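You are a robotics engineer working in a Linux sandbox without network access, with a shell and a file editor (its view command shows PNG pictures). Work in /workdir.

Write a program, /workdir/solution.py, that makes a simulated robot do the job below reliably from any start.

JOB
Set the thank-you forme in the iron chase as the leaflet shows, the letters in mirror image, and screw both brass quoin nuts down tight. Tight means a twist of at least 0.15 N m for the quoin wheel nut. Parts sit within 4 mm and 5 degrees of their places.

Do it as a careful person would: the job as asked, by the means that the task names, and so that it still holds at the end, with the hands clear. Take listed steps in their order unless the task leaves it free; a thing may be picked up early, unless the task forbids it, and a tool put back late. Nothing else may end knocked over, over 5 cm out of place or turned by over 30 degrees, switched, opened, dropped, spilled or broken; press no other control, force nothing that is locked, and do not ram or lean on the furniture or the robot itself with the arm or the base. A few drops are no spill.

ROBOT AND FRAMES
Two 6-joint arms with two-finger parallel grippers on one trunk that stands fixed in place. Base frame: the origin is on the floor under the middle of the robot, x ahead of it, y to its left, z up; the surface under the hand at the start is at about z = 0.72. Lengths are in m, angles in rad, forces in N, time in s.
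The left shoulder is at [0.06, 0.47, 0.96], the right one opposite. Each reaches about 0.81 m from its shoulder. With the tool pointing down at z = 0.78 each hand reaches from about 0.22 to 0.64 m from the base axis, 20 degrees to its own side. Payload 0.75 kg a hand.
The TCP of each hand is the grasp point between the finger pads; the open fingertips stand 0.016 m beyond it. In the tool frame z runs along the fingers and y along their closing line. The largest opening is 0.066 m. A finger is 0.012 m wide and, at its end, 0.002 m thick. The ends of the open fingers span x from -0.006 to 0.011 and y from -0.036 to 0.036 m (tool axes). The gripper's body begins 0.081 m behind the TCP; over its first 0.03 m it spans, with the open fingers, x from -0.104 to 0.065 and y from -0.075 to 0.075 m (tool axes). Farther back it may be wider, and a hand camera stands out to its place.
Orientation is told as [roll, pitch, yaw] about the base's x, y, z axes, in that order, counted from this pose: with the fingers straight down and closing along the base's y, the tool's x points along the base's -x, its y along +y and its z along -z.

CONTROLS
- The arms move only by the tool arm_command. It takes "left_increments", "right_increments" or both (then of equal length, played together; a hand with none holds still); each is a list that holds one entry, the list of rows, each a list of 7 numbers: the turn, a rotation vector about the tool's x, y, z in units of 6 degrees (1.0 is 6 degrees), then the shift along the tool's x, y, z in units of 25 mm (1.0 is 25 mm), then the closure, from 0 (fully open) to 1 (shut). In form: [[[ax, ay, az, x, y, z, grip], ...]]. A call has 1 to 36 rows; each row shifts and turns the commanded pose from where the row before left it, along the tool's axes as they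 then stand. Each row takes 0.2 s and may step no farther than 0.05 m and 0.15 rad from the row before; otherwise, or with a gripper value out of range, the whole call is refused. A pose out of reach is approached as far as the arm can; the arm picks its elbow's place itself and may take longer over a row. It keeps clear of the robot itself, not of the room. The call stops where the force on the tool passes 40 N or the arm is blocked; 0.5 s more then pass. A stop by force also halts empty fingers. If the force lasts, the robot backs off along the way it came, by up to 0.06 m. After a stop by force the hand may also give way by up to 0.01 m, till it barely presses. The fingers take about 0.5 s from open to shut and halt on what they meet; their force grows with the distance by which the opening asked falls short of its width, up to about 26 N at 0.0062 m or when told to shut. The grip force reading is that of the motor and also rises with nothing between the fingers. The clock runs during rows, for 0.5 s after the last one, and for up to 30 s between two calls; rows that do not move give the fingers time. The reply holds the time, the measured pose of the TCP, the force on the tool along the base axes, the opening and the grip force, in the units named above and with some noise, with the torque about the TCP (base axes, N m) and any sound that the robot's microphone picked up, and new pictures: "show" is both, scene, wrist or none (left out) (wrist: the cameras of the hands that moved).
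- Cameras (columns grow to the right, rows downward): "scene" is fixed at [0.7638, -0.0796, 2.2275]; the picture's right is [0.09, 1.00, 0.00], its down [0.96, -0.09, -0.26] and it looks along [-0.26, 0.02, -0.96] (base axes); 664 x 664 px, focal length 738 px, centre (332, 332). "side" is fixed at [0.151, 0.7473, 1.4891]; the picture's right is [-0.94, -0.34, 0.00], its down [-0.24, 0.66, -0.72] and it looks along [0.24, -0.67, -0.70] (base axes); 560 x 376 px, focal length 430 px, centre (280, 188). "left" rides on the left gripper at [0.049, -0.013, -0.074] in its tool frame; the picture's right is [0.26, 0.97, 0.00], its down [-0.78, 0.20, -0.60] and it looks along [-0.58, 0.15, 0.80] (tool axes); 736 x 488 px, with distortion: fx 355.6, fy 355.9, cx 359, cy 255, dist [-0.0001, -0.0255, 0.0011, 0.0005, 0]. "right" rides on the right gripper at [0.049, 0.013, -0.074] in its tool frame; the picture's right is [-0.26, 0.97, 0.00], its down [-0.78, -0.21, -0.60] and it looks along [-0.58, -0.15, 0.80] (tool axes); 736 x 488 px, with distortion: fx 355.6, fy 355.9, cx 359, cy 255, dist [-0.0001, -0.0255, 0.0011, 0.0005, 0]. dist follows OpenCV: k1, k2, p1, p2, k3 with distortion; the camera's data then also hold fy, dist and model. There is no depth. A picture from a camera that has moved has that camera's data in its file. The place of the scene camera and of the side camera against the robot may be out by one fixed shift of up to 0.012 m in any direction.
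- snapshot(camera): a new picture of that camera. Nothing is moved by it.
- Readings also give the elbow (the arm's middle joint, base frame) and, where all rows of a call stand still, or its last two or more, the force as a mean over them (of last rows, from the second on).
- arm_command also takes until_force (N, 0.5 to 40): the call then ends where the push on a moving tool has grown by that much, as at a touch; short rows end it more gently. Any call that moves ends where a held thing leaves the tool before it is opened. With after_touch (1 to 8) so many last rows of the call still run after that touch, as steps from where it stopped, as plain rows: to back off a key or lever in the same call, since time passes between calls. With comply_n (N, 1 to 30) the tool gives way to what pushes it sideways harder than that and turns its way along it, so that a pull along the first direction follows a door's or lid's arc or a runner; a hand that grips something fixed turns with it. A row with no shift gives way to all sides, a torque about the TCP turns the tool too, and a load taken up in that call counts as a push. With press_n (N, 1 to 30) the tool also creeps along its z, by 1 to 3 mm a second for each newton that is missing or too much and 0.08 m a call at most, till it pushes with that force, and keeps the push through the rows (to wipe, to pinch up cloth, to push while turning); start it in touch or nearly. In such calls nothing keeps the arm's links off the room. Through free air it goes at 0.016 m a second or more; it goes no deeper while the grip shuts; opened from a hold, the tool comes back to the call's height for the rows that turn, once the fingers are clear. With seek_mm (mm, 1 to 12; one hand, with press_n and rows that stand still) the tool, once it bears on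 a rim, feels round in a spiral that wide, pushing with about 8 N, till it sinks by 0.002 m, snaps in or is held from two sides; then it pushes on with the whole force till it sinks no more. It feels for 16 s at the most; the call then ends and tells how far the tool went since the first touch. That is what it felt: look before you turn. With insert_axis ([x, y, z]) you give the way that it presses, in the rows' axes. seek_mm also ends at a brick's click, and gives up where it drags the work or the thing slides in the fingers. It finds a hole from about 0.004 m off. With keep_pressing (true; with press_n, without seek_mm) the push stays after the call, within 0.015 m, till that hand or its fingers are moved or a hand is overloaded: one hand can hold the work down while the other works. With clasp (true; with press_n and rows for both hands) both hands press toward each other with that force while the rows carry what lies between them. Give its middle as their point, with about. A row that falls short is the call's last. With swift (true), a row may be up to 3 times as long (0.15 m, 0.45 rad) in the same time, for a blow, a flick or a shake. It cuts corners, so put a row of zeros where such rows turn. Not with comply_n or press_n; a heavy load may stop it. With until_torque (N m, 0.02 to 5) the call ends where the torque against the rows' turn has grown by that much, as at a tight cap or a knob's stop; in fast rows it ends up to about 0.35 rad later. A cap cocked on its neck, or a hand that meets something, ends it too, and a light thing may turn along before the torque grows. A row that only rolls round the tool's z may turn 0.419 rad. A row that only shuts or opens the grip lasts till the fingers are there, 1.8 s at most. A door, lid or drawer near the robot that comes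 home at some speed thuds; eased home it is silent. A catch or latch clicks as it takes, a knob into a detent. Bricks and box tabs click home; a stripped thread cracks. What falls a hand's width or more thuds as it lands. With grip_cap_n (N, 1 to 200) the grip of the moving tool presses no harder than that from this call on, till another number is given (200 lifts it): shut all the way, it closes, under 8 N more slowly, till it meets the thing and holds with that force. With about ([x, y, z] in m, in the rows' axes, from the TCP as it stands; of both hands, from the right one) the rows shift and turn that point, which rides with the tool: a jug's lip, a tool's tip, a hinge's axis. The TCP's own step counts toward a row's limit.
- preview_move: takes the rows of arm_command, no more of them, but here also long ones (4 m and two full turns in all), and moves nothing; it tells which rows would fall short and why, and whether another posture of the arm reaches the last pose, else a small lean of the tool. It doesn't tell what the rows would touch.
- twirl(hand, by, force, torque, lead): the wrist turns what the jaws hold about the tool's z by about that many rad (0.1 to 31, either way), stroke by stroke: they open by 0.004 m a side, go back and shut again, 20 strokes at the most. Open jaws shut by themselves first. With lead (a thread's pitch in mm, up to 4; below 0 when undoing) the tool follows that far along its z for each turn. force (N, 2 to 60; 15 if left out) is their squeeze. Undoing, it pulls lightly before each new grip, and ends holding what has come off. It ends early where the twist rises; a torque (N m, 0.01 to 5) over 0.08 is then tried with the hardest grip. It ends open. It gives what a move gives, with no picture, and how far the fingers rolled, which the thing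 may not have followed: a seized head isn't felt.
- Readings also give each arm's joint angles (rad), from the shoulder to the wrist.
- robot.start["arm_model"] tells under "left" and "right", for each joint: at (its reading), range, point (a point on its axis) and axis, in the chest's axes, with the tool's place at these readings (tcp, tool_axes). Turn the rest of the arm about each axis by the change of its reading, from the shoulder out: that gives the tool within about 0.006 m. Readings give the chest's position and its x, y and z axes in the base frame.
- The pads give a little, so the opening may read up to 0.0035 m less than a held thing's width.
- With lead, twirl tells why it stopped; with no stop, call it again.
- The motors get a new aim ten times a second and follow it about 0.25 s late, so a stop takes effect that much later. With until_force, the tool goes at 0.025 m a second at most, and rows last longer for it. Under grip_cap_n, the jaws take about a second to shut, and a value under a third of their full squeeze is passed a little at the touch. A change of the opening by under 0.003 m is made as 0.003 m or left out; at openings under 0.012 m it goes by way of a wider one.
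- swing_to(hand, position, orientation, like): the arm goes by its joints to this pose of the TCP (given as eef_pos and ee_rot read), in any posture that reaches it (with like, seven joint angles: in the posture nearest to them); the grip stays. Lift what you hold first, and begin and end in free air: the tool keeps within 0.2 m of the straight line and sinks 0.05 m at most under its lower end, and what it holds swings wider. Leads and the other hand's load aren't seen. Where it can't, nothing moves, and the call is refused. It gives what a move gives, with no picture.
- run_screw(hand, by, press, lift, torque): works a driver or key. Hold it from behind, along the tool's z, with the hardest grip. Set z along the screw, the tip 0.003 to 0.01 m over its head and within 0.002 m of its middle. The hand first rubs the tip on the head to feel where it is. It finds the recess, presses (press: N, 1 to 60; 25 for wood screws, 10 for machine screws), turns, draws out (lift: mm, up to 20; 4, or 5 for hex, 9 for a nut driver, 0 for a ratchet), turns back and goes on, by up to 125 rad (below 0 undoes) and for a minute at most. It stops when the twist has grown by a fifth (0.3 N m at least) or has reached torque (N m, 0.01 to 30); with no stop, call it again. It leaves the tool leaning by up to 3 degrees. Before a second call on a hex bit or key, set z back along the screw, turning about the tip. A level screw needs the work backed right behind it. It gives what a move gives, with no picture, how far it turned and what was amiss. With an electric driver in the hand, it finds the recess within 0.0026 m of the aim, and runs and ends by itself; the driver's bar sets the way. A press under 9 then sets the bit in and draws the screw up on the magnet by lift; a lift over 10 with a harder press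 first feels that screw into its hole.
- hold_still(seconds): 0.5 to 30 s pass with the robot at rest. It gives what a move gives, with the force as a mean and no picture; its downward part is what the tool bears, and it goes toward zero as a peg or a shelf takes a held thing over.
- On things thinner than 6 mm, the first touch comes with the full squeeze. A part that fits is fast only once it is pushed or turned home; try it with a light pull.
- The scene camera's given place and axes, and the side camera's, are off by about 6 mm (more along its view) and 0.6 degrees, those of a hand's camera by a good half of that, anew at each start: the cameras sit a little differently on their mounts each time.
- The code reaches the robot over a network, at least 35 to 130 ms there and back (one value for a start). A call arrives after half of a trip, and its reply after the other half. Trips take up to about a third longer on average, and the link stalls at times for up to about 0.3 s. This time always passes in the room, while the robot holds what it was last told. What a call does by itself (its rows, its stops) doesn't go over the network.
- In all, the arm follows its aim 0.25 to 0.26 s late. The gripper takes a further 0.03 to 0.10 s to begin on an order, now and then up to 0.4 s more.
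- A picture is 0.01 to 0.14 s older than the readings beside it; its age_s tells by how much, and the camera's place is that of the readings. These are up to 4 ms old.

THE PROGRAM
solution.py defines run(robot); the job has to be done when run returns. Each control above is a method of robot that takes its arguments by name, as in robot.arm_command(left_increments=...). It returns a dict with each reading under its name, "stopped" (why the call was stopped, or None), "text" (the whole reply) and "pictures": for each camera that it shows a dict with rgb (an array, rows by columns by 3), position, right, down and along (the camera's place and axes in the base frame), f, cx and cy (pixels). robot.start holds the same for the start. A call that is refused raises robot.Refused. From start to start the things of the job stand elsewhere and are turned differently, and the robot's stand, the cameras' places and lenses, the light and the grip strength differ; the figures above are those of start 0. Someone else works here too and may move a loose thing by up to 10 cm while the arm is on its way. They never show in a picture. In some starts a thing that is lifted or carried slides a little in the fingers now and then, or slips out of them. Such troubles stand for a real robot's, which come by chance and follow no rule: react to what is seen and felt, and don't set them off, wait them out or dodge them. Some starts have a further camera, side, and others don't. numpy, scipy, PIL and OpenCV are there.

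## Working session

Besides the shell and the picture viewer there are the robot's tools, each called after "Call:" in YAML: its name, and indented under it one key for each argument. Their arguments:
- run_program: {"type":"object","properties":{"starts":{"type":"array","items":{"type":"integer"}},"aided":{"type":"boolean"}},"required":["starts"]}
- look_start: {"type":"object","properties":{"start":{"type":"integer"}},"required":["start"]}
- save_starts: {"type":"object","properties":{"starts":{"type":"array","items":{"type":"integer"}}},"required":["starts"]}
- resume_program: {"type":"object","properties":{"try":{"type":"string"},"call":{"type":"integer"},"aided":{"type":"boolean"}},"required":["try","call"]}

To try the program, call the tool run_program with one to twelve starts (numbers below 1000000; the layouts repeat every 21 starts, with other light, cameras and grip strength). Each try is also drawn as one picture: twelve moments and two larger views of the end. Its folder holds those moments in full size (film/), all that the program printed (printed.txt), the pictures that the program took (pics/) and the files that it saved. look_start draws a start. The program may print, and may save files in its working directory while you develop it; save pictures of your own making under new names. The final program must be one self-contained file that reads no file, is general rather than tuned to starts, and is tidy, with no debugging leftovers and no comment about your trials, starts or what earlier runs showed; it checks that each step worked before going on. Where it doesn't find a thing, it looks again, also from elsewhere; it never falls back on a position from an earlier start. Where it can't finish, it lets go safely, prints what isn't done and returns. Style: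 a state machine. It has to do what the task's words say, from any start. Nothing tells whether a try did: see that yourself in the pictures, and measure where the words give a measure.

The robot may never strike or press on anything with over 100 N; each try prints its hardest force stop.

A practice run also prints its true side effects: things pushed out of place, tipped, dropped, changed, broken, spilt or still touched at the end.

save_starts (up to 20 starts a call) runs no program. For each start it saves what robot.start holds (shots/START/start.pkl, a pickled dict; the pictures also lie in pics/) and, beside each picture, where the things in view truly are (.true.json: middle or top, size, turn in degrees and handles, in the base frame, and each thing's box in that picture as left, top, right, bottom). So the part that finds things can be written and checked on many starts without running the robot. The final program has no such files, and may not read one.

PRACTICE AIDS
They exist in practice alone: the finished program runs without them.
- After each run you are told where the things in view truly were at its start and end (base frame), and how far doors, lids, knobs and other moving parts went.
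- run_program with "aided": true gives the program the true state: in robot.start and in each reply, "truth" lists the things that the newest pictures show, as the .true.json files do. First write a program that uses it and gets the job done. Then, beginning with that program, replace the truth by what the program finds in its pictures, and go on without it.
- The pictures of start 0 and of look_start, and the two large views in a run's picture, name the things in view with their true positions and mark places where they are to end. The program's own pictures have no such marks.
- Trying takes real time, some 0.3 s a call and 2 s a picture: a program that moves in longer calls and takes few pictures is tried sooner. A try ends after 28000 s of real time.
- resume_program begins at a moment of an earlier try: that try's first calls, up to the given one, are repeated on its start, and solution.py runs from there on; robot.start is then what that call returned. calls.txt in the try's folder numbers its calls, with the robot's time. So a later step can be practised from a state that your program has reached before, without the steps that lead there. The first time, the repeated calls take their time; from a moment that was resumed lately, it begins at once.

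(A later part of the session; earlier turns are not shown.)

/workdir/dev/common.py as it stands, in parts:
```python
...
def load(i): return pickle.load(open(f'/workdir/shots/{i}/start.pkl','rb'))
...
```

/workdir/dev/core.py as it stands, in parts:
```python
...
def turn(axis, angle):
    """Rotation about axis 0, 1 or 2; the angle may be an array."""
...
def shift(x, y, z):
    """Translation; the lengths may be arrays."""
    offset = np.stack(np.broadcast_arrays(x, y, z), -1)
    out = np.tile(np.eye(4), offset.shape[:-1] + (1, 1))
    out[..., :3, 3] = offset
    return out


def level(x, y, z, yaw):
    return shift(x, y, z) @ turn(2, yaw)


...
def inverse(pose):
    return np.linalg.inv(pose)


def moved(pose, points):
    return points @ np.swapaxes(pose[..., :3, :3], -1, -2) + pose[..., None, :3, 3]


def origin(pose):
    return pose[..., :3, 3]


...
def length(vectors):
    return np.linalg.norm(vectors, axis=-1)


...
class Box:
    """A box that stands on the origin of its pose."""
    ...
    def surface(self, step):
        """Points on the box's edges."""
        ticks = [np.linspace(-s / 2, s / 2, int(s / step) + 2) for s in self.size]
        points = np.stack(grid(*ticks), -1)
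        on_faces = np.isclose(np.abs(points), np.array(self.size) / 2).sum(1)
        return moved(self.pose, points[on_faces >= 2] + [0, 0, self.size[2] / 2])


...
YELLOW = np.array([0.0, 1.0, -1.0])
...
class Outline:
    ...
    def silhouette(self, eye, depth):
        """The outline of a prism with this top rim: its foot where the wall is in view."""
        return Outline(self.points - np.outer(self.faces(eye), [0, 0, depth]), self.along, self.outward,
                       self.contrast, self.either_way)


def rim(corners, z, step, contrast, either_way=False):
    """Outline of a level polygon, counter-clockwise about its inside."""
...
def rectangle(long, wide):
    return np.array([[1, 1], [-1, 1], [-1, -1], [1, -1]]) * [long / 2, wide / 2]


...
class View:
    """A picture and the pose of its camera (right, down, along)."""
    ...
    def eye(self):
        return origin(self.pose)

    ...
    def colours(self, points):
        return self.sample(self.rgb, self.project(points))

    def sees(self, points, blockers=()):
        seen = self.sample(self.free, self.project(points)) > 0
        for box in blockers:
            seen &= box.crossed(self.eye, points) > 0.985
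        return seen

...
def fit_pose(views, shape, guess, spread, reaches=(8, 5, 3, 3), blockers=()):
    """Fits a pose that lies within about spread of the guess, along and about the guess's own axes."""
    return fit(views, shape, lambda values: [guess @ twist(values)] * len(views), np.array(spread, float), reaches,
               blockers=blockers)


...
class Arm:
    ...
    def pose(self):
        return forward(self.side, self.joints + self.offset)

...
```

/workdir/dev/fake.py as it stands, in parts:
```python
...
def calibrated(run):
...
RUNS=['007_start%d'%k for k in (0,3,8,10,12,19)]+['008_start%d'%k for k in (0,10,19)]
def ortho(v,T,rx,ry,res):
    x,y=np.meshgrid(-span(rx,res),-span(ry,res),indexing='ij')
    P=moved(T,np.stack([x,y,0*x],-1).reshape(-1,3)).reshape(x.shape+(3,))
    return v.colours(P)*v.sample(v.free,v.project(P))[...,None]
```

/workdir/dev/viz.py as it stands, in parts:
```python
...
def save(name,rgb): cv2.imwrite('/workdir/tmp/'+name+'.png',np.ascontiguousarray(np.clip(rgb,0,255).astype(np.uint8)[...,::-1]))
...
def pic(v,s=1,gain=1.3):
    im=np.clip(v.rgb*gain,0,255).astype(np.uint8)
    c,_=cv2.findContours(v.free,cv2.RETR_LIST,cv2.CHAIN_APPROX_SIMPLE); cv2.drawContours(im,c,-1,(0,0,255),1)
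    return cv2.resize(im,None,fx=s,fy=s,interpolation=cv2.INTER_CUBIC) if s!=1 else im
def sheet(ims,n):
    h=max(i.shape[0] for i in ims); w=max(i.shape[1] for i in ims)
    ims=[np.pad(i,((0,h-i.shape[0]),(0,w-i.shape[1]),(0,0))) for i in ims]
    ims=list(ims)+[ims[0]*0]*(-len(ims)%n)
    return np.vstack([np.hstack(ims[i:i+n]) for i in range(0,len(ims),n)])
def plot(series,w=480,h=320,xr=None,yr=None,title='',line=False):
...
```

View /workdir/tmp/a.png

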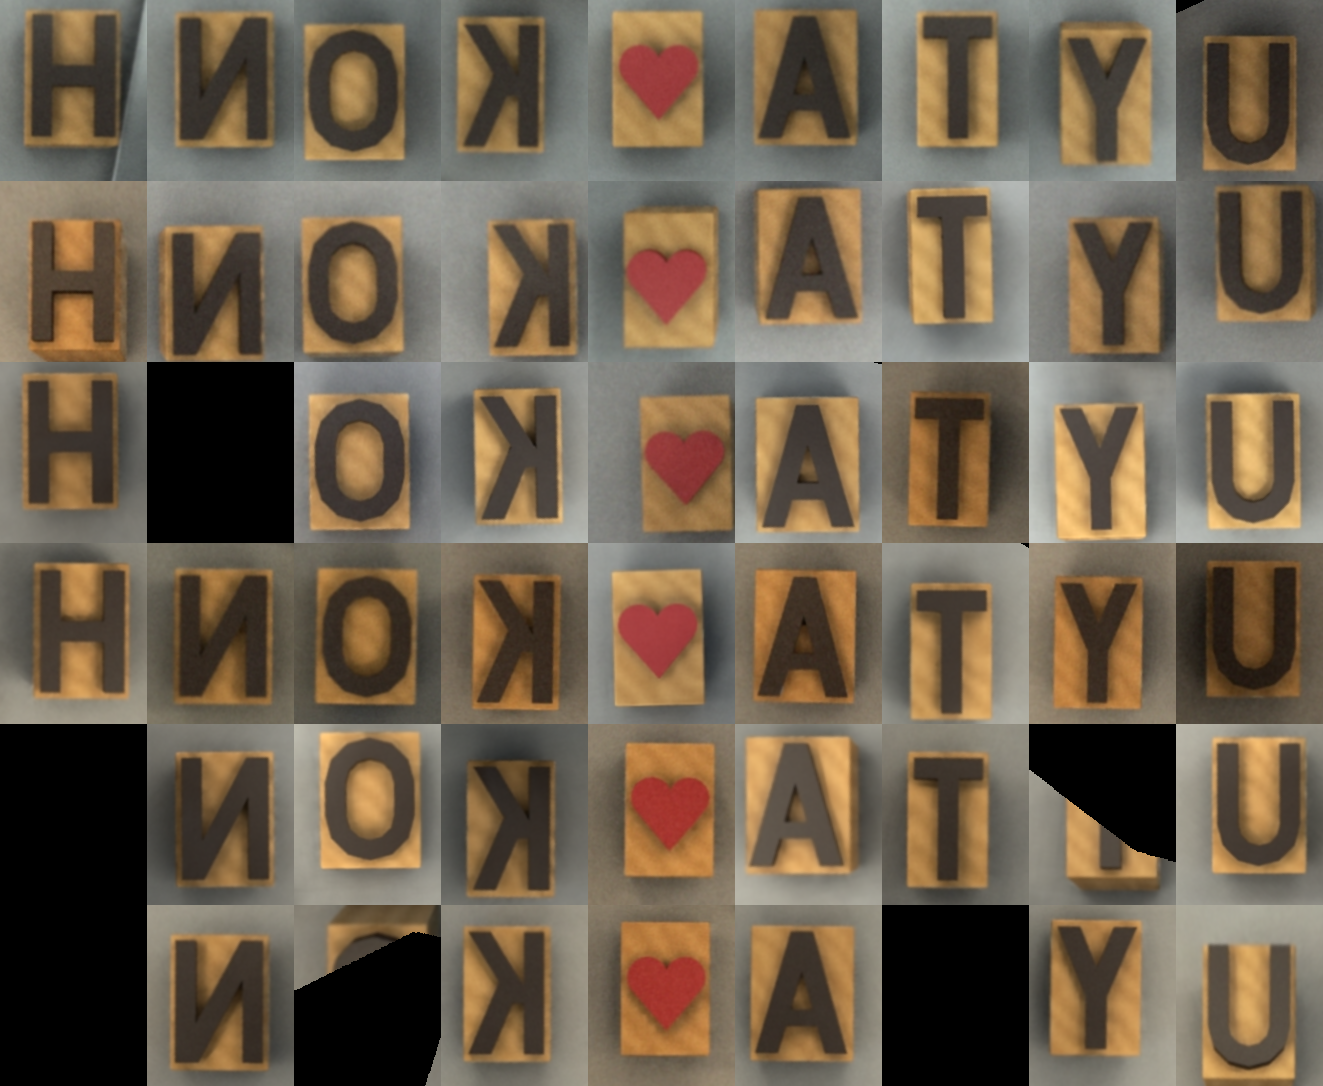

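```bash
cd /workdir/dev; cat > t15.py <<'EOF'
from fake import *
from viz import *
ims={}; data=[]
for r in RUNS[:6]:
    A,views,scene,T=calibrated(r)
    for v in views(lambda t:t.startswith('wood')):
      for t in v.truth:
        if not t['name'].startswith('wood'): continue
        P=level(*np.array(t['centre'][:2])*1000,720,np.radians(t['yaw']+90)); w=t['size'][0]*1000
        if length(v.eye-origin(P))>190 or not v.sees(Box(P,(52,w+10,23)).surface(5)).all(): continue
        o=rim(rectangle(42,w),20,2,-YELLOW); sh=lambda e:o.silhouette(e,20)
        f=fit_pose([v],sh,P,[5,5,2,0,0,.03],(24,16,10,6,4,4))
        if f.share<.6: continue
        e=moved(inverse(f.pose),v.eye[None])[0]
        im=ortho(v,f.pose@shift(0,0,23),23,18,.125); y=im@YELLOW; y=y/np.percentile(y,95)
        ims.setdefault(t['name'],[]).append((np.hypot(*e[:2])/e[2],y)); data.append((r,v.n,t['name'],f.pose))
out=[]
for k,L in ims.items():
    L.sort(key=lambda a:a[0]); print(k,np.round([a[0] for a in L],2)); m=np.median([a[1] for a in L[:7]],0)
    im=np.repeat(np.clip(m*255,0,255)[...,None],3,2).astype(np.uint8)
    for g in range(-20,21,5):
        c=(255,0,0) if g==0 else (0,120,255); cv2.line(im,(0,184+g*8),(288,184+g*8),c); cv2.line(im,(144+g*8,0),(144+g*8,368),c)
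    out.append(im)
save('a',sheet(out,5)); pickle.dump(data,open('../tmp/letters.pkl','wb'))
EOF
python t15.py
```

```text
wood letter h block [0.07 0.11 0.2  0.37]
wood letter n block [0.02 0.08 0.09 0.11 0.2  0.63 0.63]
wood letter o block [0.05 0.09 0.1  0.12 0.2  0.48]
wood heart ornament [0.07 0.07 0.07 0.09 0.09 0.09 0.12 0.17 0.2  0.29 0.55]
wood letter k block [0.06 0.06 0.1  0.11 0.11 0.17 0.61]
wood letter a block [0.1  0.1  0.11 0.12 0.19]
wood letter t block [0.06 0.07 0.08 0.12 0.16 0.55]
wood letter y block [0.07 0.09 0.17 0.28 0.61]
wood letter u block [0.07 0.08 0.1  0.18 0.49 0.49]
```

View /workdir/tmp/a.png

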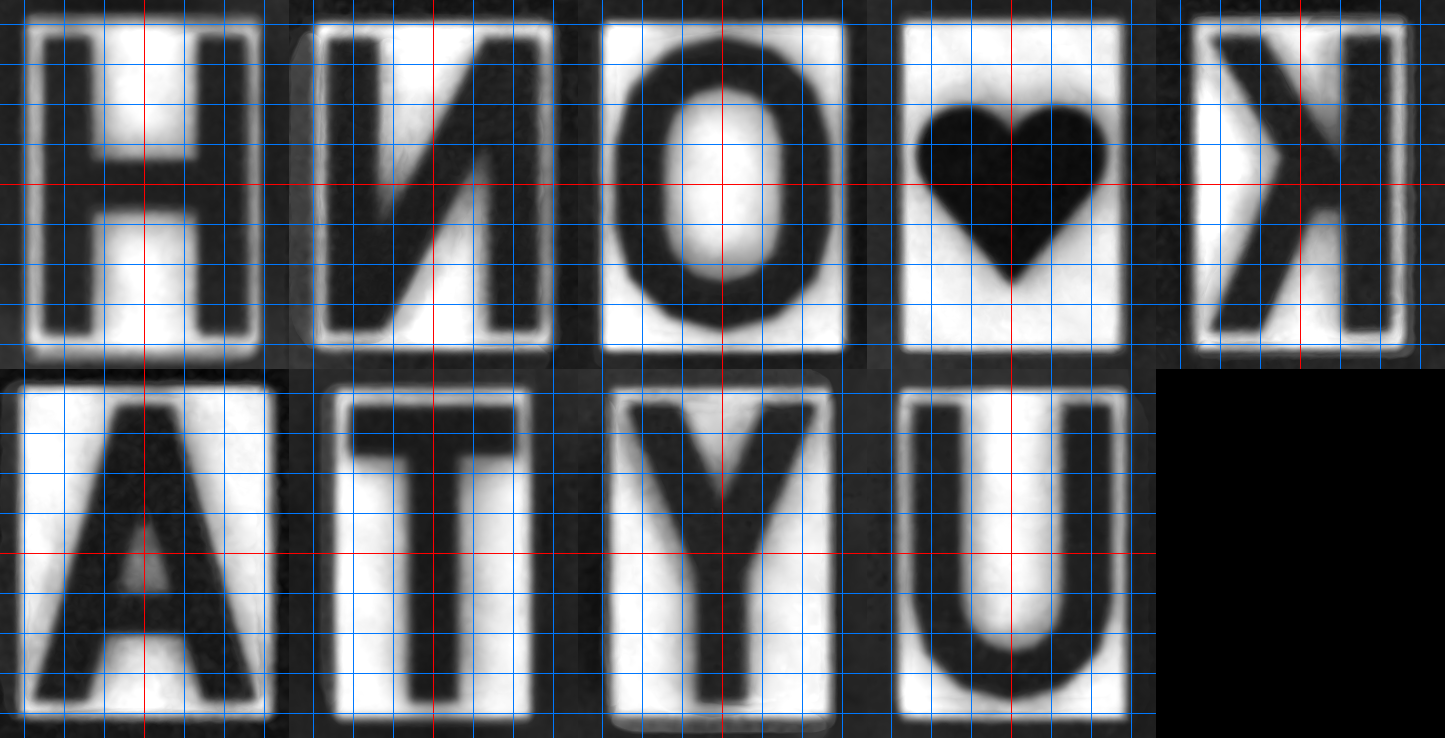

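```bash
cd /workdir/dev; cat > t16.py <<'EOF'
from fake import *
from viz import *
ims=[]
for r in RUNS[:6]:
    A,views,scene,T=calibrated(r)
    for v in views(lambda t:t=='quoin bar')[:1]: ims.append(pic(v,.62)[:230])
for r in RUNS[:6]:
    A,views,scene,T=calibrated(r)
    for v in views(lambda t:t=='narrow furniture block')[:1]: ims.append(pic(v,.62)[:230])
save('a',sheet(ims,3))
ims=[]
for r in RUNS[6:]:
    A,views,scene,T=calibrated(r)
    V=views(lambda t:t=='survey'); ims+=[pic(v,.62) for v in (V[0],V[4],V[8])]
save('b',sheet(ims,3))
EOF
python t16.py
```

```text
(no output)
```

View /workdir/tmp/a.png

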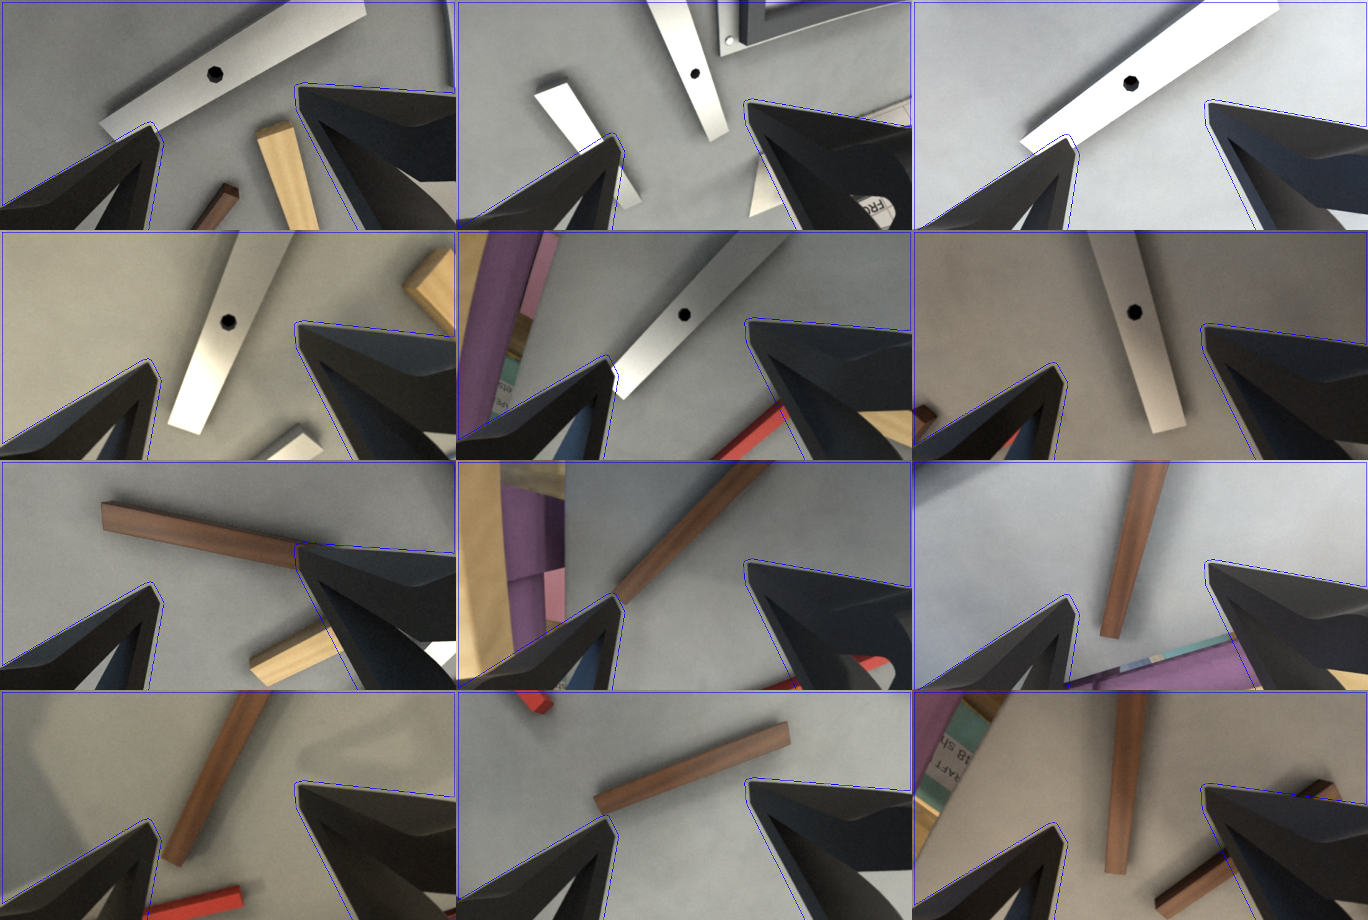

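View /workdir/tmp/b.png

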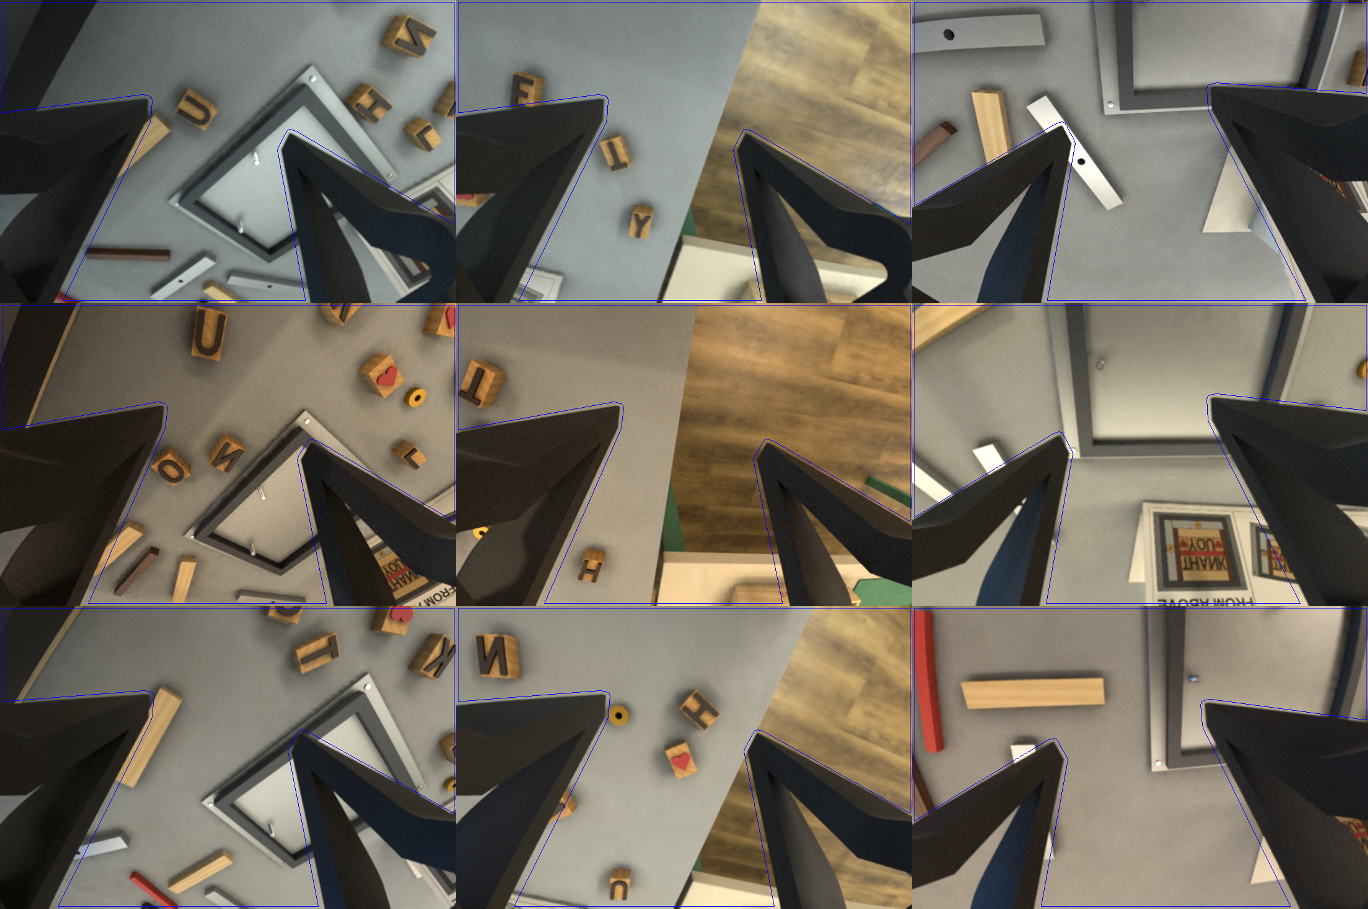

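```bash
cd /workdir/dev; cat > t16.py <<'EOF'
from fake import *
from viz import *
from common import load
ims=[]
for i in range(20):
    s=load(i); v=View(s['pictures']['scene']); print(i,np.round(v.eye),end='; ')
    ims.append(ortho(v,shift(600,0,720),430,800,4.6)*1.2)
save('a',sheet(ims,4))
EOF
python t16.py
```

```text
0 [ 764.  -80. 2228.]; 1 [ 626. -221. 2243.]; 2 [ 104.  210. 1891.]; 3 [ 128. -189. 1842.]; 4 [-286.  812. 2293.]; 5 [ 140. -129. 1926.]; 6 [ 534.  203. 1850.]; 7 [ -26.   75. 2229.]; 8 [ 198. -155. 1924.]; 9 [ -64.  121. 2189.]; 10 [ -40.   99. 2200.]; 11 [ 490.  104. 2303.]; 12 [ 401.  134. 2257.]; 13 [ 137.  377. 1884.]; 14 [ 636. -271. 1908.]; 15 [  61. -392. 2237.]; 16 [  54.   76. 2248.]; 17 [ 669.   13. 2229.]; 18 [ 218.  338. 1894.]; 19 [  27.   51. 2264.]; 
```

View /workdir/tmp/a.png

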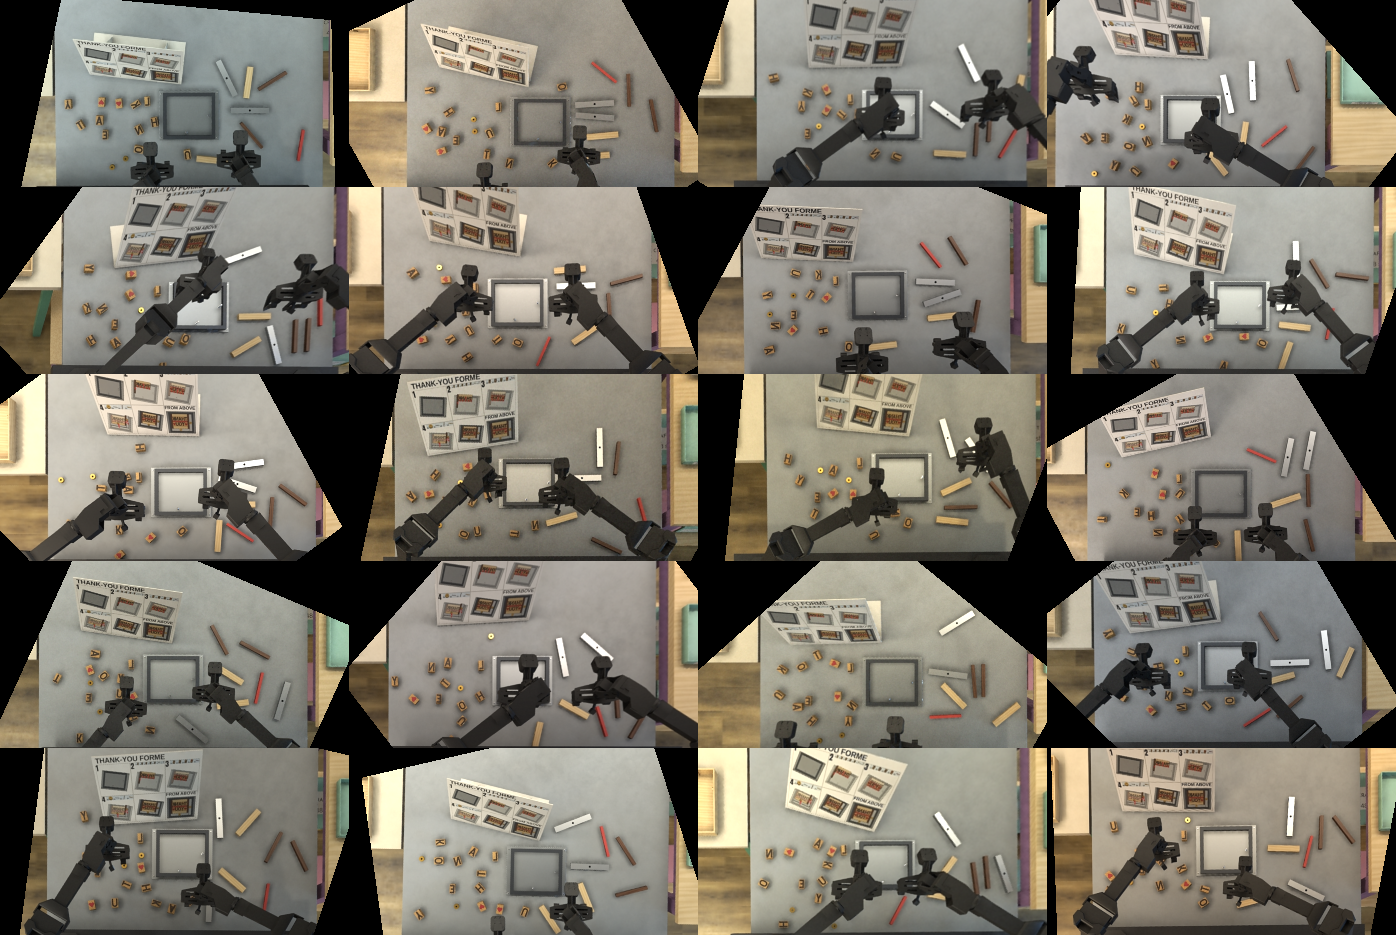

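```bash
cd /workdir/dev; cat > t16.py <<'EOF'
from fake import *
from viz import *
from common import load
ims=[]
# foot corners read off the sheet (px in tile): left and right
F={2:((809-698,66),(903-698,69)),13:((437-349,625-561),(531-349,623-561)),16:((101,823-748),(198,823-748)),18:((786-698,807-748),(873-698,833-748)),9:((425-349,455-374),(518-349,444-374)),7:((1136-1047,257-187),(1228-1047,272-187))}
for i,(a,b) in F.items():
    v=View(load(i)['pictures']['scene']); P=[np.array([600+(93-p[1])*4.6,(174-p[0])*4.6]) for p in (a,b)]; c=(P[0]+P[1])/2; d=P[0]-P[1]; yaw=np.arctan2(-d[0],d[1]); print(i,c,length(d),yaw)
    T=level(*c,720,yaw)@turn(1,-np.pi/3)@shift(150,0,0)
    im=ortho(v,T,200,260,1.2)*1.2
    for g in range(-250,251,50): cv2.line(im,(int(217+g/1.2),0),(int(217+g/1.2),340),(0,120,255)); cv2.line(im,(0,int(167+g/1.2)),(440,int(167+g/1.2)),(0,120,255))
    ims.append(im)
save('a',sheet(ims,3))
EOF
python t16.py
```

```text
2 [717.3  73.6] 432.6201567194945 -0.03190406448502258
13 [738.  179.4] 432.4978612663882 0.02127338602406131
16 [682.8 112.7] 446.19999999999993 -0.0
18 [696.6 195.5] 417.68911884318936 -0.2904019425484412
9 [680.5 236.9] 430.78207947870806 0.11773257480409341
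7 [671.3 179.4] 428.7881061783313 -0.16162135518301304
```

View /workdir/tmp/a.png

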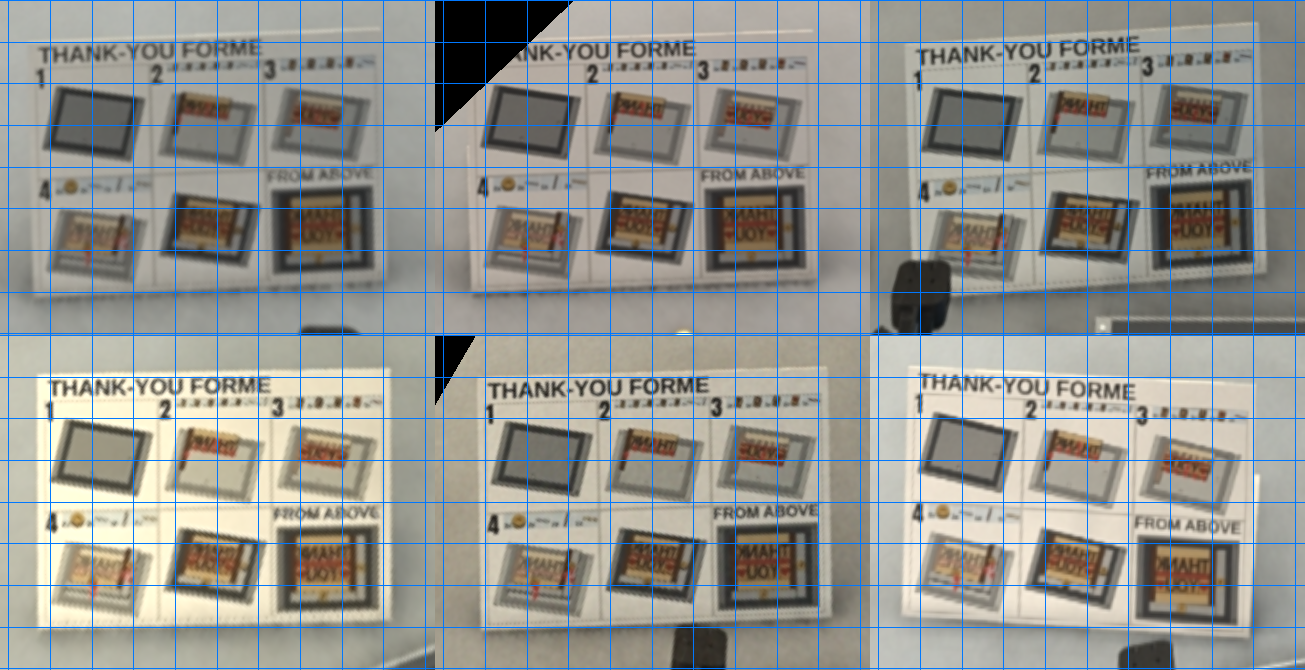

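```bash
cd /workdir/dev; cat > t16.py <<'EOF'
from fake import *
from viz import *
St={}
for r in RUNS[:6]:
    A,views,scene,T=calibrated(r)
    for v in views(lambda t:t!='chase'):
      L=np.log(v.rgb+10); tab=np.median(L[v.free>0],0)
      for t in v.truth:
        c=np.array(t['centre'])*1000; sz=np.array(t['size'])*1000; P=level(*c[:2],720,np.radians(t['yaw']))
        if t['name'].startswith('wood'):
            if 'heart' not in t['name'] and 'letter t' not in t['name']: continue
            pts=moved(P,np.array([[x,y,20.] for x in (-8,8) for y in ((-15,-12) if 'heart' in t['name'] else (-10,0))]))
        else: pts=moved(P,np.array([[x,0,14.] for x in (-50,-25,25,50)]) if sz[0]>sz[1] else np.array([[0,x,14.] for x in (-50,-25,25,50)]))
        if length(v.eye-c)>400 or not v.sees(pts).all(): continue
        d=np.median(np.log(v.colours(pts)+10),0)-tab
        St.setdefault(t['name'][:5],[]).append([d[0]-d[1],d[1]-d[2],d.mean()])
print({k:len(s) for k,s in St.items()})
S=[np.array(s) for s in St.values()]
save('a',np.hstack([plot([(s[:,0],s[:,1]) for s in S],600,420,title='r-g vs g-b'),plot([(s[:,2],s[:,1]) for s in S],600,420,title='bright vs g-b')]))
A,views,scene,T=calibrated(RUNS[6]); ims=[]
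for r in RUNS[6:]:
    A,views,scene,T=calibrated(r); V=views(lambda t:t=='survey','left'); acc=None
    x,y=np.meshgrid(np.arange(680,200,-1.),np.arange(600,100,-1.) - (60 if '10' in r else 0),indexing='ij'); P=np.stack([x,y,0*x+742],-1); best=np.full(x.shape,1e9); im=np.zeros(x.shape+(3,))
    for v in V:
        d=np.where(v.sees(P),length(P-v.eye),1e9); m=d<best; im[m]=v.colours(P)[m]; best=np.minimum(best,d)
    ims.append(im*1.2)
save('b',np.hstack(ims))
EOF
python t16.py
```

```text
{'wood ': 65, 'wide ': 24, 'narro': 22, 'regle': 11, 'quoin': 14}
```

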